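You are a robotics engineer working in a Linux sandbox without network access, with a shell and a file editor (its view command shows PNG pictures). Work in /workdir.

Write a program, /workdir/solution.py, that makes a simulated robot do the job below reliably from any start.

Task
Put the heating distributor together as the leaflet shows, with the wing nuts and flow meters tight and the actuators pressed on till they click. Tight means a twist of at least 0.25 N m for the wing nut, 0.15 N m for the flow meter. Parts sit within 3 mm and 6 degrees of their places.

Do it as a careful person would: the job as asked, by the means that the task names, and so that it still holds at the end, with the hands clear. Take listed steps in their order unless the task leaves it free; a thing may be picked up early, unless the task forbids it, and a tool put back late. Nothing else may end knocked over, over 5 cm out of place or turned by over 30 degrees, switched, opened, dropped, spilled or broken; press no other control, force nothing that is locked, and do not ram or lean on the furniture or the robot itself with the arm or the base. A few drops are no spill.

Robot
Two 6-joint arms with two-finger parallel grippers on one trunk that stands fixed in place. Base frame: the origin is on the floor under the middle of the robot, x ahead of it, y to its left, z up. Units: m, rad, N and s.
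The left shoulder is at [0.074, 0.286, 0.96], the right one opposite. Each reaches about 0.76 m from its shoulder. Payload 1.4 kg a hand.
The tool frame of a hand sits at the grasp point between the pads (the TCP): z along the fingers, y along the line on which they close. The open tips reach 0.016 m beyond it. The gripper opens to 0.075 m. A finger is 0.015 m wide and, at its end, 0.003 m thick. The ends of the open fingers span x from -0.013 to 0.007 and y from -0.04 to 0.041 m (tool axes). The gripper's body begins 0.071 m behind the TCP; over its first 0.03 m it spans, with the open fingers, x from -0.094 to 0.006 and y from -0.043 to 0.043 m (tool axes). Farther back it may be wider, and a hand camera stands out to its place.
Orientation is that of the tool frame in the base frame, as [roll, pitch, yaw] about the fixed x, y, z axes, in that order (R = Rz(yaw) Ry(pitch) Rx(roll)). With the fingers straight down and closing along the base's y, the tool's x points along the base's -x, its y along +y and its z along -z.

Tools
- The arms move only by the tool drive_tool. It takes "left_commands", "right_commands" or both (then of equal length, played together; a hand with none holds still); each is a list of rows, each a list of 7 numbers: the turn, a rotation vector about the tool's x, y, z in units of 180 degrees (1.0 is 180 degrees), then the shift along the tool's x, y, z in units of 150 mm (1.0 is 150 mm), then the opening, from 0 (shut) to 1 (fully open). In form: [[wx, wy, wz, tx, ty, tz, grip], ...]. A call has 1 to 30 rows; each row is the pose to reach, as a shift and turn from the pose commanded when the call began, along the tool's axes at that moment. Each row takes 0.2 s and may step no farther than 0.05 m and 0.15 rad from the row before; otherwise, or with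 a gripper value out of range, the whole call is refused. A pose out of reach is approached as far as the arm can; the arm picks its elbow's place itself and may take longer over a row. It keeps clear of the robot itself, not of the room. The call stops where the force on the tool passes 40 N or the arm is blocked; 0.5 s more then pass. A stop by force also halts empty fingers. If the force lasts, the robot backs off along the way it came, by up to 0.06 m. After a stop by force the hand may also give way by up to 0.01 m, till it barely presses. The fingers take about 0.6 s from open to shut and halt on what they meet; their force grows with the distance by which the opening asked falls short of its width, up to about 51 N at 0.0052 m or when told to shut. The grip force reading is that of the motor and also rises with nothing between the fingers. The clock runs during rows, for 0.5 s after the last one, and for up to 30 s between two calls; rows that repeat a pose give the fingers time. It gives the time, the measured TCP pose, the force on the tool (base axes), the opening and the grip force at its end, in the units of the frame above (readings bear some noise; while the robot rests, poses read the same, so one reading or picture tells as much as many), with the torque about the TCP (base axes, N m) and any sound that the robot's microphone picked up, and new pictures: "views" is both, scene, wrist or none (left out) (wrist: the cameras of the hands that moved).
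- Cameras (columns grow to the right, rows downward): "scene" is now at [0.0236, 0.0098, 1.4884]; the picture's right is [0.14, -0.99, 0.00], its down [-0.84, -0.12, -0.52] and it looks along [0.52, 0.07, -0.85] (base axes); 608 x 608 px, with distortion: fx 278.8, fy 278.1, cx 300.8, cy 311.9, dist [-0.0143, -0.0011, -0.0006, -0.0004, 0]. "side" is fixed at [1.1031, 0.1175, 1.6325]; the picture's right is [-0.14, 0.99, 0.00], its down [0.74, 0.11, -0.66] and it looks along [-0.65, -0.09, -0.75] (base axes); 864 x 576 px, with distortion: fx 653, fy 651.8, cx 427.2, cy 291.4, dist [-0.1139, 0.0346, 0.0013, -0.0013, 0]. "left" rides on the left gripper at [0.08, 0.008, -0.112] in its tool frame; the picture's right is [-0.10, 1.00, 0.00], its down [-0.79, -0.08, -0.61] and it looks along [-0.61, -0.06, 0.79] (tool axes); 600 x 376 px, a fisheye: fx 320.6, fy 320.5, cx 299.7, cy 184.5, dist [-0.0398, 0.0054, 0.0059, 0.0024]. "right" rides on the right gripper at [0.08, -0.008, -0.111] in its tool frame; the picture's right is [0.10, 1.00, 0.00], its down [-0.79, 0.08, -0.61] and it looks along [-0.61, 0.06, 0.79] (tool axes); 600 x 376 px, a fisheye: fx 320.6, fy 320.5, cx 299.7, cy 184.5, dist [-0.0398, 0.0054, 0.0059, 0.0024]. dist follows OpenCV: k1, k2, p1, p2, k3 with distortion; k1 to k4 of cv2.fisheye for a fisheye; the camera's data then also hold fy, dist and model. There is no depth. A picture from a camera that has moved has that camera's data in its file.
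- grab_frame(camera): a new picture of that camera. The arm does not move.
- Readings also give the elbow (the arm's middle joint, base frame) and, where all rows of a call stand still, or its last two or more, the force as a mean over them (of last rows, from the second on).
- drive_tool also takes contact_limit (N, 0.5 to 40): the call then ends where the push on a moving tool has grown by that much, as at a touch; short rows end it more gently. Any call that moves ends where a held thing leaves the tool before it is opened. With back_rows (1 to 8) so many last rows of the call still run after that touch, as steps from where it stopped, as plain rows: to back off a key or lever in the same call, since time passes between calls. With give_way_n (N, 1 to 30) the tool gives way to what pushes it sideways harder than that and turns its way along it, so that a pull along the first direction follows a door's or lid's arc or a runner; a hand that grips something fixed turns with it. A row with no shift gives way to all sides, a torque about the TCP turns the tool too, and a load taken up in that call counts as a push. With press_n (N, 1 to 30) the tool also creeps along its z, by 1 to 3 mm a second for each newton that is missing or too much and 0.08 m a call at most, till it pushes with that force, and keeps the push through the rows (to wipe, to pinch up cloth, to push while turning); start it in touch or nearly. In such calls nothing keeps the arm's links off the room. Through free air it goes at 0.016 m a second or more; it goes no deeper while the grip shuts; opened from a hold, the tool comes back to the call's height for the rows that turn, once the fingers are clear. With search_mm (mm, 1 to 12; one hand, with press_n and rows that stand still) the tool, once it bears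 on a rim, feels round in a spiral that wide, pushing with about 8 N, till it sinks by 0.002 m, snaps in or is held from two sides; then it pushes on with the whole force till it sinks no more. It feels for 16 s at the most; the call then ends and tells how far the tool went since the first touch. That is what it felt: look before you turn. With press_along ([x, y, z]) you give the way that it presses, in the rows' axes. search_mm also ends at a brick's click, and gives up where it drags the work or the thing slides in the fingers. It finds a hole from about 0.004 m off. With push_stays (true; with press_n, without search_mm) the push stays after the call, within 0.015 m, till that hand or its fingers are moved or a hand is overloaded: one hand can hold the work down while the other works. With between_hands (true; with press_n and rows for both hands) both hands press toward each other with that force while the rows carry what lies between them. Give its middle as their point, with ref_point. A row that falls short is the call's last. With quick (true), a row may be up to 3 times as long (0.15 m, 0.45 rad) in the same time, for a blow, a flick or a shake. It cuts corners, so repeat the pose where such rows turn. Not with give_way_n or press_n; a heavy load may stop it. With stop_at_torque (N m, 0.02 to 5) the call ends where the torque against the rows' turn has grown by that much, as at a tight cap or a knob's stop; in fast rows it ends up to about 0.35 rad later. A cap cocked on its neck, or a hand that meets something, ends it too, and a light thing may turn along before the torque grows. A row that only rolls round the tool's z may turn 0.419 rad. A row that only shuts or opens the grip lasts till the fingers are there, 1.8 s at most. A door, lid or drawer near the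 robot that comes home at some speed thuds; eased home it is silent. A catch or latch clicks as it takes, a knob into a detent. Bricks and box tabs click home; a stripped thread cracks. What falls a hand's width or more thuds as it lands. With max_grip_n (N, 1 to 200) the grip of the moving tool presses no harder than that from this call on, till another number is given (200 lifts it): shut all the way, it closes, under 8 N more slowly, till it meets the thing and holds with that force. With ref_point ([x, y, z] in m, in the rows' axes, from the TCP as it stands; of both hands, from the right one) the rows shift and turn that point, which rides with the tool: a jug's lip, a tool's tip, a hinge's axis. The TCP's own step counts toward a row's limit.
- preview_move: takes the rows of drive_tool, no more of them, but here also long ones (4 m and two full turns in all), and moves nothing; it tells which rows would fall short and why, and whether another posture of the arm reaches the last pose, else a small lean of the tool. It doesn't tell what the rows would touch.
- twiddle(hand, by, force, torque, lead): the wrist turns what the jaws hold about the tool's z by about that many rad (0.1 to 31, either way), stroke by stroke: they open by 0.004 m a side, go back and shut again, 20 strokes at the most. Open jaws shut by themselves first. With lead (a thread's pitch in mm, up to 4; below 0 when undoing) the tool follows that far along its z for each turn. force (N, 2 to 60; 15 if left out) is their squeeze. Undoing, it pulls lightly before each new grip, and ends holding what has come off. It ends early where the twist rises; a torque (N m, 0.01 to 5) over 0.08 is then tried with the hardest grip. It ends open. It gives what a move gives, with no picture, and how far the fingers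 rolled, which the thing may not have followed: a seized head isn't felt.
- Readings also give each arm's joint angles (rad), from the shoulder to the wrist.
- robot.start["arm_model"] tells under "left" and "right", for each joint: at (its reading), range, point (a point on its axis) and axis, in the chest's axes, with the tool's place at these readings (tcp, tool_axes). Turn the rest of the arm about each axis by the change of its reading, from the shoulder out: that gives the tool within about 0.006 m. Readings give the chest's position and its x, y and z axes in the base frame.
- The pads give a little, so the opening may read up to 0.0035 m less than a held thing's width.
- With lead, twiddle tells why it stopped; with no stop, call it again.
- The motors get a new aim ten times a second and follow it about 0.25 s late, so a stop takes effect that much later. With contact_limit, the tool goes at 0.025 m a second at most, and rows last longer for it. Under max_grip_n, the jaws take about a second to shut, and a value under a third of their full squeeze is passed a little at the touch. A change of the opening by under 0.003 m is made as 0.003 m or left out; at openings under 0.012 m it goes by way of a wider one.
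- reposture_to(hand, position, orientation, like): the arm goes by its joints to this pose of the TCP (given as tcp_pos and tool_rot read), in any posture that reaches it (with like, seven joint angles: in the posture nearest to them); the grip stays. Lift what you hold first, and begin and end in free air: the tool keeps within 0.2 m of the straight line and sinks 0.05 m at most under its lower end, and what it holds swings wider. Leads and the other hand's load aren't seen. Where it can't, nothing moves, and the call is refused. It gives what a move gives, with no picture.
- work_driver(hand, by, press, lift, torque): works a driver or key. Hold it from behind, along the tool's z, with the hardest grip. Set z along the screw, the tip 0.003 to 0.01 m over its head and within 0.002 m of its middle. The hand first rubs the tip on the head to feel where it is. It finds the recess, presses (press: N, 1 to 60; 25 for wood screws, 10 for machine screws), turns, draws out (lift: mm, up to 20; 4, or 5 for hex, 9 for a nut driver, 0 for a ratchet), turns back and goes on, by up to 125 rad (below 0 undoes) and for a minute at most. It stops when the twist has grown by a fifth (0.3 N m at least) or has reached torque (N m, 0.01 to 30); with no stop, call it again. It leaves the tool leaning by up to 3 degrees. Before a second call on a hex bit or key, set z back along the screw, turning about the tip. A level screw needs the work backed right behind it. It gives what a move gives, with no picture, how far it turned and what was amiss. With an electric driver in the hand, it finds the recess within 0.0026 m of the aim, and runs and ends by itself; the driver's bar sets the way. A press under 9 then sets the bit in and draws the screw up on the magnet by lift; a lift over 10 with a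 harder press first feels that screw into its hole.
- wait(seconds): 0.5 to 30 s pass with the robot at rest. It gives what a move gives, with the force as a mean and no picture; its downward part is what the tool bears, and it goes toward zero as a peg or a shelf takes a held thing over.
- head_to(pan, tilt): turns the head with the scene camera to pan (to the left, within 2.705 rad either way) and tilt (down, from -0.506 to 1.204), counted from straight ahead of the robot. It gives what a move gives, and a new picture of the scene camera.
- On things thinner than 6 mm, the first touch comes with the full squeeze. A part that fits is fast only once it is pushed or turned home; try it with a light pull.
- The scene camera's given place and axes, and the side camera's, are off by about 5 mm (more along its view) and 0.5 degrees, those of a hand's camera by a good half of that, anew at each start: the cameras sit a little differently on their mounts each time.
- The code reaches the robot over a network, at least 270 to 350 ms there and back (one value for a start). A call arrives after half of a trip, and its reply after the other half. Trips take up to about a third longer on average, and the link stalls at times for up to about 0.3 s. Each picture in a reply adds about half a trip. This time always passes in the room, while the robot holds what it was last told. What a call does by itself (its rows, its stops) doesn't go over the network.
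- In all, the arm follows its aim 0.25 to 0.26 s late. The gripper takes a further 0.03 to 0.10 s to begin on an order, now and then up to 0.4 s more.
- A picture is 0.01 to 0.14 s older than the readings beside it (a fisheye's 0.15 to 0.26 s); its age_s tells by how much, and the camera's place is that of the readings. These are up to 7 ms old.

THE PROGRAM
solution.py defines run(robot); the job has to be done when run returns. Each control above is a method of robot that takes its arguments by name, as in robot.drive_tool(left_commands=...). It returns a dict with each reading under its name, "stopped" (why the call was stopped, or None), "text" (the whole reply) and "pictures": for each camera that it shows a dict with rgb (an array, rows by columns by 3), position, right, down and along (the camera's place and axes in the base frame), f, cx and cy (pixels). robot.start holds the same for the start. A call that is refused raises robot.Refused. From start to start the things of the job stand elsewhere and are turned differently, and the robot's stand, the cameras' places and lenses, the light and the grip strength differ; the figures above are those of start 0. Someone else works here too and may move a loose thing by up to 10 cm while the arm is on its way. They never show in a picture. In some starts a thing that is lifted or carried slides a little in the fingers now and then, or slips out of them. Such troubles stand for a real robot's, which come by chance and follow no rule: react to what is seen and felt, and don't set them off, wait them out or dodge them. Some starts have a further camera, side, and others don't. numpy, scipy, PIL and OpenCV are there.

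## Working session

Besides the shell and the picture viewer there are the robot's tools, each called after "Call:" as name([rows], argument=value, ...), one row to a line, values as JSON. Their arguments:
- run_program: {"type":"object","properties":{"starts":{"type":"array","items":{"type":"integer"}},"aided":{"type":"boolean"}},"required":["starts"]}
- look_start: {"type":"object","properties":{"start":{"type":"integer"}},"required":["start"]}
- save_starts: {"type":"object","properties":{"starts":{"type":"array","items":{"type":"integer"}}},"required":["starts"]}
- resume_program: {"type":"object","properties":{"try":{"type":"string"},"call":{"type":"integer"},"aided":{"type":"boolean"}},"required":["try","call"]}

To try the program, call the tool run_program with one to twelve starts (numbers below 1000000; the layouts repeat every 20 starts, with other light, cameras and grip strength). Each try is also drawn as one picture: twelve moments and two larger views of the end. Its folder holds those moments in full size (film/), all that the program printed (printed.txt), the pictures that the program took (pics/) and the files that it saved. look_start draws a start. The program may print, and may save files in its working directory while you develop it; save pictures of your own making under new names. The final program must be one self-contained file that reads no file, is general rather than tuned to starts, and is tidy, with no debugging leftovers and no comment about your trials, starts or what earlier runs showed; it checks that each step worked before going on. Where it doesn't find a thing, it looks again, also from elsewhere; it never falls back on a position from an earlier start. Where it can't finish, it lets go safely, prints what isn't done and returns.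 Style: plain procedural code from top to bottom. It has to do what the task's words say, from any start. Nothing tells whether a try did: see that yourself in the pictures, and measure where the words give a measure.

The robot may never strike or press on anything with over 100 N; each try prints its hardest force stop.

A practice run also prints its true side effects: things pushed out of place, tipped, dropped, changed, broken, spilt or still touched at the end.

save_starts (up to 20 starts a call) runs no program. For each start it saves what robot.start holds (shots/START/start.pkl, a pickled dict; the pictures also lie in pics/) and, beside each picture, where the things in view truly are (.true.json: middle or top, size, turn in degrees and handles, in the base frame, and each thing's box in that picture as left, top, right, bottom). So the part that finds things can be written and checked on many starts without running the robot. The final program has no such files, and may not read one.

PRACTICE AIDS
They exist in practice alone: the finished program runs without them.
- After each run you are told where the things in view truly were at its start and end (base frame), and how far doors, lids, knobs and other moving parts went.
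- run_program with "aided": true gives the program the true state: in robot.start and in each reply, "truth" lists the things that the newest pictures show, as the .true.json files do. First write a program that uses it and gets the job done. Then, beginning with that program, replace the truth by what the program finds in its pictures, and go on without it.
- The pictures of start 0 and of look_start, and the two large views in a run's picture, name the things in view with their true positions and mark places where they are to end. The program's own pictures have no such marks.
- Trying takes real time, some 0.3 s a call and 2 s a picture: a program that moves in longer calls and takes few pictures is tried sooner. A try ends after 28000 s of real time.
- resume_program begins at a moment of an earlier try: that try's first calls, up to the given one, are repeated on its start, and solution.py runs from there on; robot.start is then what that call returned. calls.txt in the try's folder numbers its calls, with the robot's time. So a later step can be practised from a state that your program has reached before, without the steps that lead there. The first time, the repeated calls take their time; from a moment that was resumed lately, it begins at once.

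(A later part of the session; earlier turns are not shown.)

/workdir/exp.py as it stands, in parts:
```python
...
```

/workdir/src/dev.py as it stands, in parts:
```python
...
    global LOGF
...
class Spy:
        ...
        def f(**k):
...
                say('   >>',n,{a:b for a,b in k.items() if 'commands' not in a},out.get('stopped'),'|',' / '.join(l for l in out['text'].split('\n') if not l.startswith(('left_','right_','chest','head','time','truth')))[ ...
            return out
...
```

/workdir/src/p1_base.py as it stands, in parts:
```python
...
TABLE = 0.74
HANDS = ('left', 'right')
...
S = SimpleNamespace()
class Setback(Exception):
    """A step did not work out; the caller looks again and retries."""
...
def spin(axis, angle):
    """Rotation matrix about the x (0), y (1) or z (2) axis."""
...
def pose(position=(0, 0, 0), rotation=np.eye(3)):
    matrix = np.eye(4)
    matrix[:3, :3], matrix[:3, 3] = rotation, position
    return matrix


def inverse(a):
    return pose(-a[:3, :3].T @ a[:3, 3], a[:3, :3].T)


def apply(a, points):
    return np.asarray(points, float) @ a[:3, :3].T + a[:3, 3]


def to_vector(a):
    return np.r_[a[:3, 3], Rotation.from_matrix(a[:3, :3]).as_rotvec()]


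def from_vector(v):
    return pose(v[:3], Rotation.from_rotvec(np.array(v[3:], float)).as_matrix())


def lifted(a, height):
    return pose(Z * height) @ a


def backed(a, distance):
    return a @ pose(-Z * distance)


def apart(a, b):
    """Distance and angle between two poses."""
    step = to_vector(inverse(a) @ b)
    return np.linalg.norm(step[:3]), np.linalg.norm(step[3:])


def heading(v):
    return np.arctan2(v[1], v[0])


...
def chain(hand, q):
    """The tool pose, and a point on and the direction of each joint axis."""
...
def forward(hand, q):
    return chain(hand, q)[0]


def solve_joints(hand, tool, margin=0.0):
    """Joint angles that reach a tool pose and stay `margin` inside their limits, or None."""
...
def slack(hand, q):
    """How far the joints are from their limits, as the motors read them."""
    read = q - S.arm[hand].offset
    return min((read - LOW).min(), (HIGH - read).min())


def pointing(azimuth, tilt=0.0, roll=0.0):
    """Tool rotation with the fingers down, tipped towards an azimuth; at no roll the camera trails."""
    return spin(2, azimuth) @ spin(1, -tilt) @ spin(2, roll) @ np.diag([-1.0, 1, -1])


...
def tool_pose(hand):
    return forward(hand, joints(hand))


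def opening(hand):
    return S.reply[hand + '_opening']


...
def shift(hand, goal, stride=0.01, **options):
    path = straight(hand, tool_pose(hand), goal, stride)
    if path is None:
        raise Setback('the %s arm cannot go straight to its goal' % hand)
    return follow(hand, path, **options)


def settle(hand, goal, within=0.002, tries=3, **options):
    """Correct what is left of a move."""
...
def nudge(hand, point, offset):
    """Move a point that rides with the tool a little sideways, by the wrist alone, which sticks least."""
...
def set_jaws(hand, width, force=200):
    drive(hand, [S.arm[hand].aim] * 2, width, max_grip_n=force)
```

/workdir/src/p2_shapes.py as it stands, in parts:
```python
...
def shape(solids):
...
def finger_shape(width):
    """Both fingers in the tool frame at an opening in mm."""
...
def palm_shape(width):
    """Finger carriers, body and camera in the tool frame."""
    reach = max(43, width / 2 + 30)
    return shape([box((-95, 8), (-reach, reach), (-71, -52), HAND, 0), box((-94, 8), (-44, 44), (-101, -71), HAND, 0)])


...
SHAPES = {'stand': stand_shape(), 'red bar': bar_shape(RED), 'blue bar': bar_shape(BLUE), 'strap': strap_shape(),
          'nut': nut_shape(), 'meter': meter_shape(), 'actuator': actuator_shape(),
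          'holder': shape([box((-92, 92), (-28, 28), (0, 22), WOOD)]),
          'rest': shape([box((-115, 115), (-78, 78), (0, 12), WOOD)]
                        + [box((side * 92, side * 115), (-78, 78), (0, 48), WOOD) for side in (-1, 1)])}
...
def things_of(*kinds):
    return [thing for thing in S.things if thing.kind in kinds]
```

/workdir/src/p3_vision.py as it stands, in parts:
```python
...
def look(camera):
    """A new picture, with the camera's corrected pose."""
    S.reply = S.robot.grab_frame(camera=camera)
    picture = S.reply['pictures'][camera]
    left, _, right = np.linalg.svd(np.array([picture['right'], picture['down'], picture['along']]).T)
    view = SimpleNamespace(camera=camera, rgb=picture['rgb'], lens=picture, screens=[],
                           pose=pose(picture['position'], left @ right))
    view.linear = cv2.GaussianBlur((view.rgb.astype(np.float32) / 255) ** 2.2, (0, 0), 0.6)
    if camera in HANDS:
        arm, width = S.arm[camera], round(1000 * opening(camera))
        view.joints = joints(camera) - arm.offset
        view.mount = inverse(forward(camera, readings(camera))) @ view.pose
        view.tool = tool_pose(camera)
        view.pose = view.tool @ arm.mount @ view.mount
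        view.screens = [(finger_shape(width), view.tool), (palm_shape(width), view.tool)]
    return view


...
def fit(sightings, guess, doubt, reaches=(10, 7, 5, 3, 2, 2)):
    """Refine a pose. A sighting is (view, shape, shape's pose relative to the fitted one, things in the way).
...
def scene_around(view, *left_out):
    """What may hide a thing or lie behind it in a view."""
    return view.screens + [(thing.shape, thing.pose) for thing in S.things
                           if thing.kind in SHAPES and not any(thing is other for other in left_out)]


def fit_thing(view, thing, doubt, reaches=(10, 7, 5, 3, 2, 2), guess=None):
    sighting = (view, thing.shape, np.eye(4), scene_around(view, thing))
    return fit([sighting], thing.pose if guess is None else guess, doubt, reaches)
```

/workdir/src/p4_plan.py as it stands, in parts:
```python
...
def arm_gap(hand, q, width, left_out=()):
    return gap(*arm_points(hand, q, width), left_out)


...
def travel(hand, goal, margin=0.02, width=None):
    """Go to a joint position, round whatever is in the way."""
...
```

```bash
# ======================================================== development aids
import pickle, base64, zlib, time, sys, traceback
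np.set_printoptions(precision=4,suppress=True,linewidth=170)
LOGF=None
def say(*a):
    global LOGF
    if LOGF is None: LOGF=open('log.txt','w')
    print('[%d t%.0f]'%(CALLS[0],S.reply['time']),*a,file=LOGF); LOGF.flush()
CALLS=[0]; VIEWS=[]
class Spy:
    def __init__(s,r): s.r=r; s.start=r.start; s.Refused=r.Refused
    def __getattr__(s,n):
        def f(**k):
            out=getattr(s.r,n)(**k); CALLS[0]+=1
            if out.get('stopped') or 'out of reach' in out.get('text','') or n in('twiddle',) or 'search_mm' in k or 'sound' in out.get('text','') or 'click' in out.get('text',''):
                say('   >>',n,{a:b for a,b in k.items() if 'commands' not in a},out.get('stopped'),'|',' / '.join(l for l in out['text'].split('\n') if not l.startswith(('left_','right_','chest','head','time','truth')))[:600])
            return out
        return f
def mm(v): return (np.array(v)*1000).round(1)
def deg(v): return np.degrees(v).round(1)
def err(a,b):
    return '%s mm %s deg'%(mm(b[:3,3]-a[:3,3]),deg(Rotation.from_matrix(b[:3,:3]@a[:3,:3].T).as_rotvec()))
def force(h): return S.reply.get(h+'_mean force',S.reply[h+'_ft_force']),S.reply[h+'_wrist_torque']
def draw(view,scene,scale=1.0,others=None):
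    im=cv2.resize(view.rgb[:,:,::-1],None,fx=scale,fy=scale,interpolation=cv2.INTER_CUBIC)
    for k,(m,T) in enumerate(scene):
        e=outline(view,m,T,view.screens+[s for j,s in enumerate(scene) if j!=k])[0]
        for u,v in pixels(view,apply(T,e[:,:3])).reshape(-1,2):
            cv2.circle(im,(int(((u+.5)*scale-.5)*16),int(((v+.5)*scale-.5)*16)),9,(0,255,0),-1,cv2.LINE_AA,4)
    return im
def snap(view,tag):
    VIEWS.append(dict(call=CALLS[0],tag=tag,view={k:v for k,v in vars(view).items() if k not in('linear','screens','chance','tint')},width=opening(view.camera) if view.camera in HANDS else 0,
        things=[(t.kind,t.pose.copy()) for t in S.things if t.kind in SHAPES],truth=S.reply.get('truth')))
def checkpoint(name):
    keep={k:v for k,v in vars(S).items() if k not in('robot','reply')}
    shapes=[t.shape for t in S.things]
    for t in S.things:
        if t.kind in SHAPES: t.shape=None
    pickle.dump((CALLS[0],keep),open('ck_%s.pkl'%name,'wb')); say('checkpoint',name)
    for t,s in zip(S.things,shapes): t.shape=s
def restore(robot,blob):
    CALLS[0],keep=pickle.loads(zlib.decompress(base64.b64decode(blob))); vars(S).update(keep); S.robot=robot; S.reply=robot.start
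    for t in S.things:
        if t.kind in SHAPES: t.shape=SHAPES[t.kind]
NAMES={'distributor stand':'stand','red flow bar':'red bar','blue return bar':'blue bar','clamp strap':'strap','wing nut':'nut','flow meter':'meter','valve actuator':'actuator','meter holder':'holder','bar rest':'rest'}
def truth(kind=None):
    T=S.reply.get('truth') or []
    return [(t['name'],t['centre'],t['yaw'],t['tilt']) for t in T if kind is None or NAMES.get(t['name'])==kind]
def run(robot):
    robot=Spy(robot)
    try:
        if RESUME: restore(robot,RESUME)
        else: begin(robot)
        main()
    except Exception:
        say(traceback.format_exc()); print(traceback.format_exc()[-600:])
    finally:
        pickle.dump(VIEWS,open('views.pkl','wb'))
E
cd .. && cat > build.py <<'E'
"""build.py EXPFILE [RUN CHECKPOINT]: development build of solution.py"""
import sys,glob,base64,zlib,pickle
src=''.join(open(f).read() for f in sorted(glob.glob('src/p*.py')))+open('src/dev.py').read()
blob=''
if len(sys.argv)>2:
    f=glob.glob(f'runs/{sys.argv[2]}*/ck_{sys.argv[3]}.pkl')[0]; raw=open(f,'rb').read()
    blob=base64.b64encode(zlib.compress(raw)).decode(); print(f,'call',pickle.loads(raw)[0])
open('solution.py','w').write(src+'RESUME=%r\n'%blob+open(sys.argv[1]).read())
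E
cat > e1.py <<'E'
def lying(kind,centre,azimuth):
    form=SHAPES[kind]; R=spin(2,azimuth)@np.array([[0,0,1],[1,0,0],[0,1,0.]])
    return pose(np.array([centre[0],centre[1],TABLE+form.high[1]])-R[:,2]*form.high[2]/2,R)
def from_truth():
    seen={}
    def note():
        for t in S.reply['truth']: seen[t['name'],tuple(t['centre'])]=t
    note()
    for h in HANDS:
        side=1 if h=='left' else -1
        follow(h,sweep(h,joints(h),np.array([1.3*side,-0.3,1.9,1.1,0,0]),0.035))
    for pan in (-0.5,0.9,0.2):
        S.reply=S.robot.head_to(pan=pan,tilt=1.0); note()
    for t in seen.values():
        k=NAMES.get(t['name']); c=np.array(t['centre']); yaw=np.radians(t['yaw']); R=spin(2,yaw); flat=pose([c[0],c[1],TABLE],R)
        say(t)
        if k in('stand','strap','holder','rest'): add_thing(k,flat)
        elif k and 'bar' in k: add_thing(k,pose(c+R@[0.02,0,0.004],R))
        elif k: add_thing(k,lying(k,c,yaw-np.pi/2))
        elif t['name']=='distributor leaflet': add_thing('leaflet',flat,shape([solid([(x,y,z) for x in(-215,215) for y,z in((-95,0),(80,255),(100,255),(100,0))],WHITE,0)]))
        elif 'leaflet' not in t['name']: add_thing('other',flat,shape([box(np.array([-500,500])*t['size'][0],np.array([-500,500])*t['size'][1],(0,1000*(t['foot_top_z'][1]-TABLE)),WHITE,0)]))
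    if not things_of('rest'):
        a,b=things_of('red bar')[0].pose,things_of('blue bar')[0].pose
        add_thing('rest',pose(np.r_[(a+b)[:2,3]/2,TABLE],a[:3,:3]))
E
cat > e2.py <<'E'
_sight=sight_stand
def sight_stand(view,stand,unsure):
    f=_sight(view,stand,unsure); say('stand',view.camera,round(f.share,2),f.hits,err(stand.pose,f.pose),view.joints.round(2)); snap(view,'cal'); return f
def main():
    from_truth(); calibrate()
    for h in HANDS: say(h,deg(S.arm[h].offset),mm(to_vector(S.arm[h].mount)))
    say(things_of('stand')[0].pose[:3,3])
    checkpoint('cal')
E
cat e1.py e2.py > exp.py; python3 build.py exp.py; time python3 -c "import solution"
```

```text
real	0m0.627s
user	0m0.642s
sys	0m0.083s
```

Call:
run_program(starts=[5], aided=true)

```text
start 5: the program crashed; ended at 24 s after 8 calls; force stops 0; side effects: none; picture: runs/008_start5/film.png
truly, at the start (base frame, m): distributor stand middle [0.44, 0.36, 0.793], turned -90.0 degrees; red flow bar middle [0.427, 0.666, 0.788], turned 1.0 degrees; blue return bar middle [0.425, 0.754, 0.788], turned 1.0 degrees; clamp strap middle [0.46, 0.556, 0.747], turned 105.0 degrees; clamp strap middle [0.249, 0.259, 0.747], turned 7.0 degrees; wing nut middle [0.474, 0.187, 0.748], turned 38.0 degrees; wing nut middle [0.461, -0.073, 0.748], turned 108.0 degrees; flow meter middle [0.234, 0.421, 0.753], turned -122.0 degrees; valve actuator middle [0.483, 0.108, 0.76], turned 54.0 degrees; flow meter middle [0.323, 0.08, 0.753], turned 175.0 degrees; valve actuator middle [0.231, 0.123, 0.76], turned -45.0 degrees; flow meter middle [0.233, -0.012, 0.753], turned -145.0 degrees; valve actuator middle [0.585, 0.066, 0.76], turned 93.0 degrees; meter holder middle [0.368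, 0.066, 0.751], turned -102.0 degrees; thumb screw middle [0.3, -0.195, 0.762], turned -90.0 degrees; thumb screw middle [0.3, -0.237, 0.762], turned -90.0 degrees
truly, at the end (base frame, m): distributor stand middle [0.44, 0.36, 0.793], turned -90.0 degrees; red flow bar middle [0.427, 0.666, 0.788], turned 1.0 degrees; blue return bar middle [0.425, 0.754, 0.788], turned 1.0 degrees; clamp strap middle [0.46, 0.556, 0.747], turned 105.0 degrees; clamp strap middle [0.249, 0.259, 0.747], turned 7.0 degrees; wing nut middle [0.474, 0.187, 0.748], turned 38.0 degrees; wing nut middle [0.461, -0.073, 0.748], turned 108.0 degrees; flow meter middle [0.234, 0.421, 0.753], turned -122.0 degrees; valve actuator middle [0.483, 0.108, 0.76], turned 54.0 degrees; flow meter middle [0.323, 0.08, 0.753], turned 175.0 degrees; valve actuator middle [0.231, 0.123, 0.76], turned -45.0 degrees; flow meter middle [0.233, -0.012, 0.753], turned -145.0 degrees; valve actuator middle [0.585, 0.066, 0.76], turned 93.0 degrees; distributor leaflet middle [0.68, 0.373, 0.873], turned -88.0 degrees; cable entry plate middle [0.275, -0.505, 0.753], turned -90.0 degrees; meter holder middle [0.368, 0.066, 0.751], turned -102.0 degrees
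Traceback (most recent call last):
  File "solution.py", line 820, in run
    main()
    ~~~~^^
  File "solution.py", line 854, in main
    from_truth(); calibrate()
                  ~~~~~~~~~^^
  File "solution.py", line 750, in calibrate
    view = look(hand)
  File "solution.py", line 426, in look
    arm, width = S.arm[camera], round(1000 * opening(camera))
                                             ~~~~~~~^^^^^^^^
  File "solution.py", line 173, in opening
    return S.reply[hand + '_opening']
           ~~~~~~~^^^^^^^^^^^^^^^^^^^
KeyError: 'left_opening'

During handling of the above exception, another exception occurred:

Traceback (most recent call last):
  File "solution.py", line 822, in run
    say(traceback.format_exc()); print(traceback.format_exc()[-600:])
    ~~~^^^^^^^^^^^^^^^^^^^^^^^^
  File "solution.py", line 774, in say
    print('[%d t%.0f]'%(CALLS[0],S.reply['time']),*a,file=LOGF); LOGF.flush()
                                 ~~~~~~~^^^^^^^^
KeyError: 'time'
```

```bash
cd /workdir && python3 - <<'E'
import re
s=open('src/p3_vision.py').read()
s=s.replace("""    S.reply = S.robot.grab_frame(camera=camera)
    picture = S.reply['pictures'][camera]
""","""    picture = S.robot.grab_frame(camera=camera)['pictures'][camera]
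""")
open('src/p3_vision.py','w').write(s)
s=open('src/dev.py').read()
s=s.replace("out=getattr(s.r,n)(**k); CALLS[0]+=1","out=getattr(s.r,n)(**k); CALLS[0]+=1\n            if n=='grab_frame':\n                S.reply['truth']=out.get('truth')\n                if not VIEWS: say(list(out),out['text'][:300],{a:b for a,b in out['pictures'][k['camera']].items() if a!='rgb'})")
open('src/dev.py','w').write(s)
E
python3 build.py exp.py
```

```text
(no output)
```

Call:
run_program(starts=[5], aided=true)

```text
start 5: the program ran to its end; ended at 132 s after 43 calls; force stops 0; side effects: none; picture: runs/009_start5/film.png
truly, at the start (base frame, m): distributor stand middle [0.44, 0.36, 0.793], turned -90.0 degrees; red flow bar middle [0.427, 0.666, 0.788], turned 1.0 degrees; blue return bar middle [0.425, 0.754, 0.788], turned 1.0 degrees; clamp strap middle [0.46, 0.556, 0.747], turned 105.0 degrees; clamp strap middle [0.249, 0.259, 0.747], turned 7.0 degrees; wing nut middle [0.474, 0.187, 0.748], turned 38.0 degrees; wing nut middle [0.461, -0.073, 0.748], turned 108.0 degrees; flow meter middle [0.234, 0.421, 0.753], turned -122.0 degrees; valve actuator middle [0.483, 0.108, 0.76], turned 54.0 degrees; flow meter middle [0.323, 0.08, 0.753], turned 175.0 degrees; valve actuator middle [0.231, 0.123, 0.76], turned -45.0 degrees; flow meter middle [0.233, -0.012, 0.753], turned -145.0 degrees; valve actuator middle [0.585, 0.066, 0.76], turned 93.0 degrees; meter holder middle [0.368, 0.066, 0.751], turned -102.0 degrees; thumb screw middle [0.3, -0.195, 0.762], turned -90.0 degrees; thumb screw middle [0.3, -0.237, 0.762], turned -90.0 degrees
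truly, at the end (base frame, m): distributor stand middle [0.44, 0.36, 0.793], turned -90.0 degrees; red flow bar middle [0.427, 0.666, 0.788], turned 1.0 degrees; blue return bar middle [0.425, 0.754, 0.788], turned 1.0 degrees; clamp strap middle [0.46, 0.556, 0.747], turned 105.0 degrees; clamp strap middle [0.249, 0.259, 0.747], turned 7.0 degrees; wing nut middle [0.474, 0.187, 0.748], turned 38.0 degrees; wing nut middle [0.461, -0.073, 0.748], turned 108.0 degrees; flow meter middle [0.234, 0.421, 0.753], turned -122.0 degrees; valve actuator middle [0.483, 0.108, 0.76], turned 54.0 degrees; flow meter middle [0.323, 0.08, 0.753], turned 175.0 degrees; valve actuator middle [0.231, 0.123, 0.76], turned -45.0 degrees; flow meter middle [0.233, -0.012, 0.753], turned -145.0 degrees; valve actuator middle [0.585, 0.066, 0.76], turned 93.0 degrees; cable entry plate middle [0.275, -0.505, 0.753], turned -90.0 degrees; cable entry plate middle [0.325, -0.505, 0.753], turned -90.0 degrees; comb busbar middle [0.32, -0.645, 0.748], turned -90.0 degrees
```

```bash
cd /workdir && cut -c1-700 runs/009*/log.txt; tail -5 runs/009*/calls.txt | cut -c1-200
```

```text
[6 t19] {'name': 'distributor stand', 'centre': [0.44, 0.36, 0.793], 'size': [0.27, 0.196, 0.106], 'yaw': -90.0, 'tilt': 0, 'foot_top_z': [0.74, 0.846]}
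[6 t19] {'name': 'red flow bar', 'centre': [0.427, 0.666, 0.788], 'size': [0.31, 0.042, 0.076], 'yaw': 1.0, 'tilt': 0, 'foot_top_z': [0.75, 0.826]}
[6 t19] {'name': 'blue return bar', 'centre': [0.425, 0.754, 0.788], 'size': [0.31, 0.042, 0.076], 'yaw': 1.0, 'tilt': 0, 'foot_top_z': [0.75, 0.826]}
[6 t19] {'name': 'clamp strap', 'centre': [0.46, 0.556, 0.747], 'size': [0.022, 0.154, 0.015], 'yaw': 105.0, 'tilt': 0, 'foot_top_z': [0.74, 0.755]}
[6 t19] {'name': 'clamp strap', 'centre': [0.249, 0.259, 0.747], 'size': [0.022, 0.154, 0.015], 'yaw': 7.0, 'tilt': 0, 'foot_top_z': [0.74, 0.755]}
[6 t19] {'name': 'wing nut', 'centre': [0.474, 0.187, 0.748], 'size': [0.042, 0.017, 0.022], 'yaw': 38.0, 'tilt': 90, 'foot_top_z': [0.74, 0.757]}
[6 t19] {'name': 'wing nut', 'centre': [0.461, -0.073, 0.748], 'size': [0.042, 0.017, 0.022], 'yaw': 108.0, 'tilt': 90, 'foot_top_z': [0.74, 0.757]}
[6 t19] {'name': 'flow meter', 'centre': [0.234, 0.421, 0.753], 'size': [0.026, 0.026, 0.064], 'yaw': -122.0, 'tilt': 90, 'foot_top_z': [0.74, 0.766]}
[6 t19] {'name': 'valve actuator', 'centre': [0.483, 0.108, 0.76], 'size': [0.04, 0.04, 0.053], 'yaw': 54.0, 'tilt': 90, 'foot_top_z': [0.74, 0.78]}
[6 t19] {'name': 'flow meter', 'centre': [0.323, 0.08, 0.753], 'size': [0.026, 0.026, 0.064], 'yaw': 175.0, 'tilt': 90, 'foot_top_z': [0.736, 0.77]}
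[6 t19] {'name': 'valve actuator', 'centre': [0.231, 0.123, 0.76], 'size': [0.04, 0.04, 0.053], 'yaw': -45.0, 'tilt': 90, 'foot_top_z': [0.74, 0.78]}
[6 t19] {'name': 'flow meter', 'centre': [0.233, -0.012, 0.753], 'size': [0.026, 0.026, 0.064], 'yaw': -145.0, 'tilt': 90, 'foot_top_z': [0.74, 0.766]}
[6 t19] {'name': 'valve actuator', 'centre': [0.585, 0.066, 0.76], 'size': [0.04, 0.04, 0.053], 'yaw': 93.0, 'tilt': 90, 'foot_top_z': [0.74, 0.78]}
[6 t19] {'name': 'meter holder', 'centre': [0.368, 0.066, 0.751], 'size': [0.184, 0.056, 0.022], 'yaw': -102.0, 'tilt': 0, 'foot_top_z': [0.74, 0.762]}
[6 t19] {'name': 'thumb screw', 'centre': [0.3, -0.195, 0.762], 'size': [0.02, 0.02, 0.031], 'yaw': -90.0, 'tilt': 0, 'foot_top_z': [0.747, 0.778]}
[6 t19] {'name': 'thumb screw', 'centre': [0.3, -0.237, 0.762], 'size': [0.02, 0.02, 0.031], 'yaw': -90.0, 'tilt': 0, 'foot_top_z': [0.747, 0.778]}
[6 t19] {'name': 'cable entry plate', 'centre': [0.275, -0.505, 0.753], 'size': [0.064, 0.011, 0.026], 'yaw': -90.0, 'tilt': 0, 'foot_top_z': [0.74, 0.766]}
[6 t19] {'name': 'cable entry plate', 'centre': [0.325, -0.505, 0.753], 'size': [0.064, 0.011, 0.026], 'yaw': -90.0, 'tilt': 0, 'foot_top_z': [0.74, 0.766]}
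[6 t19] {'name': 'comb busbar', 'centre': [0.32, -0.645, 0.748], 'size': [0.124, 0.02, 0.016], 'yaw': -90.0, 'tilt': 0, 'foot_top_z': [0.74, 0.756]}
[8 t24] ['stopped', 'text', 'taken', 'truth', 'pictures'] taken {'position': array([0.2804, 0.3439, 0.9543]), 'right': array([-0.0372,  0.9993,  0.0078]), 'down': array([0.5874, 0.0155, 0.8091]), 'along': array([ 0.8084,  0.0347, -0.5876]), 'f': 320.6, 'cx': 299.7, 'cy': 184.5, 'fy': 320.5, 'dist': array([-0.0398,  0.0054,  0.0059,  0.0024]), 'model': 'fisheye', 'age_s': 0.24}
[8 t24] stand left 0.89 323 [-5.5 -0.7  5.2] mm [ 1.1  1.3 -3.2] deg [0.16 0.22 2.01 0.62 0.03 0.02]
[10 t29] stand left 0.87 276 [ 2.6 -2.2  0.2] mm [ 0.1 -0.2 -0.1] deg [ 0.23  0.54  1.46  1.14 -0.01 -0.97]
[12 t34] stand left 0.88 264 [-3.8 -0.2  2. ] mm [1.  0.2 0.8] deg [ 0.6  -0.02  2.69 -0.1   0.48 -0.86]
[14 t39] stand left 0.81 269 [-0.5  1.5  0.2] mm [-0.1  0.5  0.4] deg [ 0.14  0.62  1.35  1.18 -0.01  0.14]
[16 t43] stand left 0.93 302 [-1.3 -0.9  0.8] mm [ 0.2  0.3 -0. ] deg [-0.16  0.05  2.34  0.33 -0.43 -0.26]
[18 t50] stand left 0.91 289 [0.7 4.  0.6] mm [0.4 0.6 0. ] deg [ 0.06  0.54  1.49  1.13 -0.01  1.17]
[20 t54] stand left 0.81 287 [-3.5  4.3  0.7] mm [ 0.2  0.9 -0. ] deg [ 0.38 -0.17  2.73 -0.03  0.41  1.36]
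[22 t60] stand left 0.85 274 [-0.1 -0.1  0.1] mm [-0.   0.2 -0.1] deg [ 0.16  0.63  1.34  1.19 -0.01 -0.04]
[26 t76] stand right 0.89 324 [ 2.8 18.3 23. ] mm [ 3.8  0.4 -3.3] deg [ 1.04  0.96  0.72  0.86 -0.01 -0.  ]
[28 t81] stand right 0.77 229 [-0.3  2.2  3.3] mm [ 0.8 -0.5  0.1] deg [ 0.85  0.85  1.07  0.54 -0.4  -1.09]
[30 t86] stand right 0.53 131 [-1.5 -0.1 -0.1] mm [ 0.4 -0.8 -0.1] deg [ 0.8   1.04  0.93  0.34 -0.58 -0.07]
[32 t93] stand right 0.83 256 [-3.4  2.7  0.4] mm [0.1 0.1 0.5] deg [ 0.87  1.03  0.91  0.45 -0.32  1.2 ]
[34 t99] stand right 0.83 263 [ 0.6 -1.3 -0.4] mm [-0.   0.1 -0.4] deg [ 1.01  0.94  1.02  0.39 -0.1  -0.03]
[36 t104] stand right 0.79 252 [ 2.1 -2.3 -0.1] mm [ 1.6 -0.3 -0.5] deg [ 1.09  0.91  1.1   0.32  0.02 -0.91]
[39 t113] stand right 0.69 232 [-3.9 -3.9  0.2] mm [-0.   0.4  1. ] deg [ 1.02  0.78  1.52 -0.13 -0.05  1.04]
[41 t120] stand right 0.75 218 [-0.1  0.7 -0.1] mm [-0.  -0.  -0.2] deg [ 0.94  1.    0.87  0.49 -0.28 -0.45]
[43 t132] left [ 0.1  0.2  0.9 -2.1  0.8 -3. ] [-3.4  0.2  2.7 -2.3 -0.5  1.2]
[43 t132] right [-0.7  1.7 -1.5  3.4  0.4 -4. ] [-0.   0.6 -1.8 -1.8 -0.1  1.1]
[43 t132] [0.4432 0.3562 0.74  ]
[43 t132] checkpoint cal
39 113.6 s grab_frame
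40 120.5 s drive_tool
41 120.8 s grab_frame
42 128.4 s drive_tool
43 132.2 s drive_tool
```

```bash
cd /workdir && cat > off.py <<'E'
"""offline helpers: import * gives the program's namespace plus stored views"""
import glob,pickle
exec(''.join(open(f).read() for f in sorted(glob.glob('src/p*.py')))+open('src/dev.py').read())
def load_ck(run,name):
    _,keep=pickle.load(open(glob.glob(f'runs/{run}*/ck_{name}.pkl')[0],'rb')); vars(S).update(keep)
    for t in S.things:
        if t.kind in SHAPES: t.shape=SHAPES[t.kind]
def load_views(run):
    out=[]
    for e in pickle.load(open(glob.glob(f'runs/{run}*/views.pkl')[0],'rb')):
        v=SimpleNamespace(**e['view']); v.linear=cv2.GaussianBlur((v.rgb.astype(np.float32)/255)**2.2,(0,0),0.6); w=round(1000*e['width'])
        v.screens=[(finger_shape(w),v.tool),(palm_shape(w),v.tool)] if v.camera in HANDS else []
        v.call,v.tag,v.things,v.truth,v.width=e['call'],e['tag'],e['things'],e['truth'],e['width']; out.append(v)
    return out
def grid(ims,cols,f='v/a.png'):
    H=max(i.shape[0] for i in ims); W=max(i.shape[1] for i in ims)
    ims=[cv2.copyMakeBorder(i,0,H-i.shape[0],0,W-i.shape[1],0) for i in ims]
    while len(ims)%cols: ims.append(ims[0]*0)
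    cv2.imwrite(f,np.vstack([np.hstack(ims[i:i+cols]) for i in range(0,len(ims),cols)]))
def label(im,t): return cv2.putText(np.ascontiguousarray(im),str(t),(3,14),0,.5,(0,255,255))
E
cat > t1.py <<'E'
from off import *
load_ck('009','cal'); V=load_views('009'); stand=things_of('stand')[0]; T0=pose([.44,.36,.74],spin(2,-np.pi/2))
def grav(h,q):
    T,P,A=chain(h,q); pts=[(P[1]+P[2])/2,(P[2]+P[3])/2,P[3],P[4],apply(T,[-0.044,0,-0.09])]; ms=[1.5,1.0,0.4,0.4,0.7]; first=[1,2,3,4,5]
    return np.array([sum(m*np.cross(p-o,[0,0,-9.81])@a for p,m,f in zip(pts,ms,first) if f>=j) for j,(o,a) in enumerate(zip(P,A))])
for h in HANDS:
    obs=[]
    for v in V:
        if v.camera!=h: continue
        v.pose=forward(h,v.joints+S.arm[h].offset)@S.arm[h].mount@v.mount; f=sight_stand(v,stand,False)
        sp=4*np.linalg.inv(f.information)+np.diag(np.square([0.0012]*3+[0.005]*3)); obs.append((v,inverse(v.pose)@f.pose,np.linalg.cholesky(np.linalg.inv(sp)).T))
    for mode in('none','finger','free','flex'):
        def res(x,raw=False):
            M={'none':np.eye(4),'finger':S.arm[h].mount}.get(mode,from_vector(x[6:12]))
            R=[to_vector(inverse(forward(h,v.joints+x[:6]+(mode=='flex')*x[12:]*grav(h,v.joints))@M@v.mount@seen)@T0) for v,seen,w in obs]
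            return np.array(R) if raw else np.r_[np.concatenate([o[2]@r for o,r in zip(obs,R)]),x/([.05]*6+[.003]*3+[.004]*3+[.001,.003,.003,.01,.01,.01])]
        s=least_squares(res,np.zeros(18),x_scale=.01); print(h,mode,round(2*s.cost,1),mm(res(s.x,True).std(0)),deg(s.x[:6]),mm(s.x[6:]))
E
python3 t1.py
```

```text
left none 42.0 [2.2 1.8 0.6 4.3 4.6 3.8] [ 0.7  0.5  0.9 -2.3  0.7 -2.8] [0. 0. 0. 0. 0. 0. 0. 0. 0. 0. 0. 0.]
left finger 21.6 [0.9 1.5 0.2 3.1 4.4 3.5] [ 0.8 -0.2  1.4 -2.1  0.9 -2.8] [0. 0. 0. 0. 0. 0. 0. 0. 0. 0. 0. 0.]
left free 17.6 [1.  0.9 0.4 2.6 4.4 4. ] [ 0.8 -0.2  1.2 -1.9  0.9 -2.7] [-1.9 -0.2  3.6 -3.7 -3.4 -0.3  0.   0.   0.   0.   0.   0. ]
left flex 14.2 [0.8 0.7 0.4 2.1 4.8 4.1] [ 0.7 -0.3  1.1 -2.1  0.8 -2.8] [-2.2  0.   3.1 -3.1 -3.  -0.3  0.   0.2  1.1 -4.3  2.9  0. ]
right none 53.5 [1.5 1.6 0.8 4.7 8.7 7.6] [-0.4  1.9 -2.1  4.   0.3 -4.1] [0. 0. 0. 0. 0. 0. 0. 0. 0. 0. 0. 0.]
right finger 45.4 [1.3 1.3 0.7 4.4 8.2 7.3] [-0.3  2.3 -2.6  4.   0.4 -4.1] [0. 0. 0. 0. 0. 0. 0. 0. 0. 0. 0. 0.]
right free 31.8 [1.2 0.5 0.5 3.9 7.2 5.8] [-0.2  2.4 -2.7  4.   0.7 -4. ] [-1.5 -0.3 -2.3 -7.4 -2.6 -0.4  0.   0.   0.   0.   0.   0. ]
right flex 30.8 [1.2 0.5 0.5 3.9 6.9 5.8] [-0.2  2.1 -2.6  3.7  0.7 -4. ] [-1.5 -0.2 -1.9 -7.7 -2.6 -0.4  0.   0.4 -0.   6.9  3.3  0. ]
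```

```bash
cd /workdir && cat > src/p6_skills.py <<'E'
# ---------------------------------------------------------------- picking and placing

SMALL = ('nut', 'meter', 'actuator')
GRIP_WIDTH = {'red bar': 0.032, 'blue bar': 0.032, 'strap': 0.022, 'nut': 0.042, 'meter': 0.026, 'actuator': 0.04}
GRIP_FORCE = {'red bar': 200, 'blue bar': 200, 'strap': 30, 'nut': 25, 'meter': 30, 'actuator': 25}
ON_SIDE = np.array([[0, 0, 1], [1, 0, 0], [0, 1, 0.0]])


def lying(kind, centre, azimuth):
    """Pose of a small part on its side, with its top towards an azimuth."""
    rotation, size = spin(2, azimuth) @ ON_SIDE, SHAPES[kind].high
    return pose(np.r_[centre[:2], TABLE + size[1]] - rotation[:, 2] * size[2] / 2, rotation)


def middle(thing):
    return apply(thing.pose, (thing.shape.low + thing.shape.high) / 2)


def levelled(where):
    return pose(np.r_[where[:2, 3], TABLE], spin(2, heading(where[:3, 0])))


def grasps(thing):
    """Tool poses in the thing's frame, each with a cost."""
    for flip, tilt in itertools.product((0, np.pi), np.radians(np.arange(-50, 51, 5))):
        if 'bar' in thing.kind:
            yield pose((-0.015, 0, 0.002), pointing(0, tilt, flip)), abs(tilt)
        elif thing.kind == 'strap':
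            for along in (-0.03, 0.03):
                rotation = pointing(np.pi / 2, tilt, flip)
                yield pose(np.array([0, along, 0.006]) - 0.012 * rotation[:, 2], rotation), abs(tilt)
        else:
            height, depth = {'nut': (0.017, 0.01), 'meter': (0.025, 0.007), 'actuator': (0.032, 0.005)}[thing.kind]
            rotation = ON_SIDE.T @ pointing(np.pi, tilt, flip)
            yield pose(Z * height - depth * rotation[:, 2], rotation), 0


def reachable(hand, tools, width, margin=0.12):
    """A score for tool poses that the arm can all take with room to spare, or None."""
    path = []
    for tool in tools:
        path.append(solve_joints(hand, tool, margin))
        if path[-1] is None:
            return None
    room = arm_gap(hand, path[0], width)
    if room < 0 or any(arm_gap(hand, q, width) < 0 for q in path[1:]):
        return None
    return min(room, 0.008) / 0.008 + min(min(slack(hand, q) for q in path), 0.4) / 0.4


def clear_width(thing):
    return min(0.075, GRIP_WIDTH[thing.kind] + 0.02)


def plan_carry(thing, goals, hands=HANDS, choices=None):
    """The best hand and grasp with which a thing can be picked up and put down at one of the goals."""
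    best, start, width = None, thing.pose, clear_width(thing)
    for hand, (grasp, cost) in itertools.product(hands, choices or list(grasps(thing))):
        tool = start @ grasp
        pick_score = reachable(hand, [tool, backed(tool, 0.04), lifted(tool, 0.04)], width)
        for goal in goals if pick_score is not None else ():
            thing.pose, tool = goal, goal @ grasp
            score = reachable(hand, [tool, lifted(tool, 0.04), backed(tool, 0.03)], width - 0.008)
            thing.pose = start
            if score is not None and (best is None or pick_score + score - cost > best.score):
                best = SimpleNamespace(hand=hand, grasp=grasp, goal=goal, score=pick_score + score - cost)
    return best


def locate(view, thing):
    """Refit a loose thing in a hand picture. Gives its pose as this picture has it."""
    if thing.kind in SMALL:
        guess = lying(thing.kind, middle(thing), heading(thing.pose[:3, 2]))
        found = fit_thing(view, thing, (0.006, 0.002, 0.006, 0.015, 0.15, 0.015), (14, 10, 7, 5, 3, 2, 2), guess)
    elif thing.kind == 'strap':
        found = fit_thing(view, thing, (0.006, 0.008, 0.002, 0.012, 0.012, 0.08), (14, 10, 7, 5, 3, 2, 2), levelled(thing.pose))
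    else:
        found = fit_thing(view, thing, (0.008, 0.008, 0.005, 0.03, 0.02, 0.05), (14, 10, 7, 5, 3, 2, 2))
    say('locate', thing.kind, round(found.share, 2), found.hits, err(thing.pose, found.pose))
    thing.pose = found.pose
    snap(view, 'locate')
    return found


def locate_stand(view):
    """Refit the stand together with the bars that lie in it."""
    stand = things_of('stand')[0]
    members = [(stand, np.eye(4))] + [(bar, bar.place) for bar in things_of('red bar', 'blue bar') if bar.place is not None]
    sightings = [(view, thing.shape, relative, scene_around(view, thing)) for thing, relative in members]
    found = fit(sightings, levelled(stand.pose), (0.006, 0.006, 0.004, 0.015, 0.015, 0.03))
    say('stand', round(found.share, 2), found.hits, err(stand.pose, found.pose), mm(np.sqrt(np.diag(np.linalg.inv(found.information)))))
    stand.pose = found.pose
    for thing in S.things:
        if thing.place is not None:
            thing.pose = stand.pose @ thing.place
    return found


def locate_load(view):
    """Refit what the hand holds."""
    arm = S.arm[view.camera]
    thing = arm.load
    doubt = (0.003, 0.0006, 0.003, 0.01, 0.05, 0.01)
    found = fit([(view, thing.shape, arm.hold, view.screens)], view.tool, doubt, (8, 5, 3, 2, 2))
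    say('load', round(found.share, 2), found.hits, err(np.eye(4), inverse(view.tool) @ found.pose), mm(np.sqrt(np.diag(np.linalg.inv(found.information)))))
    thing.pose = found.pose @ arm.hold
    arm.hold = inverse(view.tool) @ thing.pose
    return found


def pick(hand, thing, grasp):
    arm, width = S.arm[hand], clear_width(thing)
    travel(hand, solve_joints(hand, backed(thing.pose @ grasp, 0.04)), width=width)
    for distance in (0.015, 0):
        locate(look(hand), thing)
        goal = backed(thing.pose @ grasp, distance)
        shift(hand, goal, 0.006)
    settle(hand, goal, 0.0015, 4)
    say('at grasp', err(goal, tool_pose(hand)))
    arm.hold = inverse(tool_pose(hand)) @ thing.pose
    set_jaws(hand, 0, GRIP_FORCE[thing.kind])
    say('closed', opening(hand), S.reply[hand + '_grasp_force'], force(hand))
    if abs(opening(hand) - GRIP_WIDTH[thing.kind]) > 0.005:
        set_jaws(hand, width)
        raise Setback('the fingers missed the ' + thing.kind)
    arm.hold = pose((0, -(arm.hold @ grasp)[1, 3], 0)) @ arm.hold
    arm.load = thing
    goal = lifted(tool_pose(hand), 0.04)
    shift(hand, goal, 0.006)
    say('lifted', err(goal, tool_pose(hand)), opening(hand), force(hand))
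    settle(hand, goal, 0.005)
    view = look(hand)
    locate_load(view)
    snap(view, 'held')


def align(hand, place, height, within):
    """Hold the load `height` over its place on the stand, as the hand's camera sees both."""
    arm = S.arm[hand]
    for attempt in range(7):
        view = look(hand)
        locate_load(view)
        locate_stand(view)
        snap(view, 'align')
        goal = lifted(things_of('stand')[0].pose @ place, height)
        miss = goal[:3, 3] - arm.load.pose[:3, 3]
        angle = apart(arm.load.pose, goal)[1]
        say('align', err(arm.load.pose, goal))
        if np.linalg.norm(miss[:2]) < within[0] and abs(miss[2]) < 0.003 and angle < within[1]:
            break
        if np.linalg.norm(miss[:2]) < 0.003 and abs(miss[2]) < 0.003 and angle < 0.6 * within[1]:
            nudge(hand, arm.load.pose[:3, 3], miss)
        else:
            shift(hand, goal @ inverse(arm.hold), 0.005)
            settle(hand, goal @ inverse(arm.hold), 0.0015, 2)
    return goal


def release(hand, clearance=0.012):
    arm = S.arm[hand]
    set_jaws(hand, opening(hand) + clearance)
    arm.load = None
    shift(hand, backed(tool_pose(hand), 0.04), 0.008)


E
cat > e2.py <<'E'
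def put(thing,place_options,height,within,depth):
    stand=things_of('stand')[0]
    t=time.time(); plan=plan_carry(thing,[stand.pose@p for p in place_options]); h=plan.hand; arm=S.arm[h]
    say('plan',thing.kind,h,plan.score,plan.grasp[:3,2],time.time()-t); place=inverse(stand.pose)@plan.goal
    pick(h,thing,plan.grasp)
    travel(h,solve_joints(h,lifted(plan.goal,height+0.012)@inverse(arm.hold)))
    goal=align(h,place,height,within)
    end=lifted(goal,-height-depth)@inverse(arm.hold)
    shift(h,end,0.003,free=False)
    say('down',err(end,tool_pose(h)),force(h))
    view=look(h); locate_load(view); locate_stand(view); snap(view,'down'); say('seated',err(place,inverse(stand.pose)@thing.pose),truth(thing.kind),truth('stand'))
    release(h)
    view=look(h); locate(view,thing); thing.place=None; p=thing.pose; locate_stand(view); thing.place=inverse(stand.pose)@p; say('placed',err(place,thing.place),truth(thing.kind),truth('stand'))
def main():
    for kind,y in(('red bar',.055),('blue bar',-.055)):
        put(things_of(kind)[0],[pose((0,y,0.06))],0.026,(0.0015,0.012),0.006)
    checkpoint('bars')
E
python3 - <<'E'
s=open('/workdir/e1.py').read(); s=s[s.index('def from_truth'):]; open('/workdir/e1.py','w').write(s)
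E
cat e1.py e2.py > exp.py; python3 build.py exp.py 009 cal
```

```text
runs/009_start5/ck_cal.pkl call 43
```

Call:
resume_program(try="009_start5", call=43, aided=true)

```text
start 5: the program ran to its end; ended at 178 s after 26 calls; force stops 0; side effects: none; picture: runs/010_start5/film.png
truly, at the start (base frame, m): distributor stand middle [0.44, 0.36, 0.793], turned -90.0 degrees; red flow bar middle [0.427, 0.666, 0.788], turned 1.0 degrees; blue return bar middle [0.425, 0.754, 0.788], turned 1.0 degrees; clamp strap middle [0.46, 0.556, 0.747], turned 105.0 degrees; clamp strap middle [0.249, 0.259, 0.747], turned 7.0 degrees; wing nut middle [0.474, 0.187, 0.748], turned 38.0 degrees; wing nut middle [0.461, -0.073, 0.748], turned 108.0 degrees; flow meter middle [0.234, 0.421, 0.753], turned -122.0 degrees; valve actuator middle [0.483, 0.108, 0.76], turned 54.0 degrees; flow meter middle [0.323, 0.08, 0.753], turned 175.0 degrees; valve actuator middle [0.231, 0.123, 0.76], turned -45.0 degrees; flow meter middle [0.233, -0.012, 0.753], turned -145.0 degrees; valve actuator middle [0.585, 0.066, 0.76], turned 93.0 degrees; meter holder middle [0.368, 0.066, 0.751], turned -102.0 degrees; thumb screw middle [0.3, -0.195, 0.762], turned -90.0 degrees; thumb screw middle [0.3, -0.237, 0.762], turned -90.0 degrees
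truly, at the end (base frame, m): distributor stand middle [0.44, 0.36, 0.793], turned -90.0 degrees; red flow bar middle [0.496, 0.377, 0.804], turned -90.0 degrees; blue return bar middle [0.425, 0.753, 0.788], turned 1.0 degrees; clamp strap middle [0.46, 0.556, 0.747], turned 105.0 degrees; clamp strap middle [0.249, 0.259, 0.747], turned 7.0 degrees; wing nut middle [0.474, 0.187, 0.748], turned 38.0 degrees; wing nut middle [0.461, -0.073, 0.748], turned 108.0 degrees; flow meter middle [0.234, 0.421, 0.753], turned -122.0 degrees; valve actuator middle [0.483, 0.108, 0.76], turned 54.0 degrees; flow meter middle [0.323, 0.08, 0.753], turned 175.0 degrees; valve actuator middle [0.231, 0.123, 0.76], turned -45.0 degrees; flow meter middle [0.233, -0.012, 0.753], turned -145.0 degrees; valve actuator middle [0.585, 0.066, 0.76], turned 93.0 degrees; distributor leaflet middle [0.68, 0.373, 0.873], turned -88.0 degrees; cable entry plate middle [0.275, -0.505, 0.753], turned -90.0 degrees; cable entry plate middle [0.325, -0.505, 0.753], turned -90.0 degrees
Traceback (most recent call last):
  File "solution.py", line 987, in run
    main()
    ~~~~^^
  File "solution.py", line 1029, in main
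    put(things_of(kind)[0],[pose((0,y,0.06))],0.026,(0.0015,0.012),0.006)
    ~~~^^^^^^^^^^^^^^^^^^^^^^^^^^^^^^^^^^^^^^^^^^^^^^^^^^^^^^^^^^^^^^^^^^
  File "solution.py", line 1016, in put
    t=time.time(); plan=plan_carry(thing,[stand.pose@p for p in place_options]); h=plan.hand; arm=S.arm[h]
                                                                                   ^^^^^^^^^
AttributeError: 'NoneType' object has no attribute 'hand'
```

```bash
cd /workdir && cut -c1-400 runs/010*/log.txt
```

```text
[43 t132] plan red bar left 2.730059595941347 [ 0.2588  0.     -0.9659] 0.06946325302124023
[45 t137] ['stopped', 'text', 'taken', 'truth', 'pictures'] taken {'position': array([0.3203, 0.6785, 0.9244]), 'right': array([0.1402, 0.989 , 0.0452]), 'down': array([ 0.5964, -0.1208,  0.7935]), 'along': array([ 0.7903, -0.0843, -0.6069]), 'f': 320.6, 'cx': 299.7, 'cy': 184.5, 'fy': 320.5, 'dist': array([-0.0398,  0.0054,  0.0059,  0.0024]), 'model': 'fisheye', 'age_s': 0.235}
[45 t137] locate red bar 0.61 180 [ 1.4 -1.4 -3.7] mm [ 1.3 -0.  -0. ] deg
[47 t140] locate red bar 0.58 115 [-0.  -0.7  0.5] mm [-0.1 -0.3 -0.2] deg
[52 t148] at grasp [2.1 1.1 7.2] mm [ 0.1 -0.4 -0.1] deg
[53 t150] closed 0.0338 57.0 ([0.67, -0.17, 0.89], [-0.04, 0.12, 0.05])
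[54 t152] lifted [-10.6  -4.1 -18.7] mm [-1.9  2.3 -0.1] deg 0.0338 ([-3.1, -3.3, -8.3], [0.09, -0.03, 0.05])
[58 t157] load 0.57 114 [-0.7 -0.3  0.4] mm [-0.1  0.3  0.3] deg [0.3 0.1 0.4 8.1 5.1 3.1]
[60 t164] load 0.64 126 [-1.5  0.7 -0.4] mm [-0.   0.   0.4] deg [0.3 0.1 0.4 8.2 4.8 3. ]
[60 t164] stand 1.0 181 [-0.5  2.3  1. ] mm [0.4 0.1 0.6] deg [0.4 0.1 0.3 3.6 3.9 2.6]
[60 t164] align [ -0.5  -0.7 -15.1] mm [-2.2  1.   1.4] deg
[64 t169] load 0.61 120 [ 0.  -0.4  0.1] mm [-0.3 -0.2  0.1] deg [0.3 0.1 0.4 8.5 4.8 2.9]
[64 t169] stand 0.96 177 [-0.5 -3.1  0.1] mm [-0.2  0.1 -0.5] deg [0.3 0.1 0.2 3.1 2.3 1.9]
[64 t169] align [1.4 0.1 1.2] mm [ 0.  -0.3 -0.3] deg
[65 t173] down [ 1.6 -0.5  7.9] mm [-0.2 -0.7 -0.3] deg ([0.4, 2.2, -0.7], [-0.22, -0.02, 0.06])
[66 t173] load 0.53 104 [ 0.3 -0.2 -0.2] mm [-0.2  0.2  0.1] deg [0.3 0.1 0.3 7.9 4.7 2.6]
[66 t173] stand 0.94 211 [ 0.8 -0.9 -0. ] mm [ 0.2 -0.2 -0.1] deg [0.2 0.1 0.2 2.4 1.7 1.6]
[66 t173] seated [-1.   0.8  1.8] mm [ 0.7 -0.1 -0.3] deg [('red flow bar', [0.496, 0.377, 0.804], -90.0, 0)] [('distributor stand', [0.44, 0.36, 0.793], -90.0, 0)]
[69 t178] locate red bar 0.61 164 [ 0.7 -0.2 -1. ] mm [-0.1 -0.1  0.3] deg
[69 t178] stand 0.97 245 [ 0.5 -0.4 -0.9] mm [-0.1  0.1  0.1] deg [0.3 0.1 0.3 3.  2.3 1.7]
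[69 t178] placed [-1.   0.9  1.8] mm [ 0.9 -0.2 -0.1] deg [('red flow bar', [0.496, 0.377, 0.804], -90.0, 0)] [('distributor stand', [0.44, 0.36, 0.793], -90.0, 0)]
[69 t178] Traceback (most recent call last):
  File "solution.py", line 987, in run
    main()
    ~~~~^^
  File "solution.py", line 1029, in main
    put(things_of(kind)[0],[pose((0,y,0.06))],0.026,(0.0015,0.012),0.006)
    ~~~^^^^^^^^^^^^^^^^^^^^^^^^^^^^^^^^^^^^^^^^^^^^^^^^^^^^^^^^^^^^^^^^^^
  File "solution.py", line 1016, in put
    t=time.time(); plan=plan_carry(thing,[stand.pose@p for p in place_options]); h=plan.hand; arm=S.arm[h]
                                                                                   ^^^^^^^^^
AttributeError: 'NoneType' object has no attribute 'hand'
```

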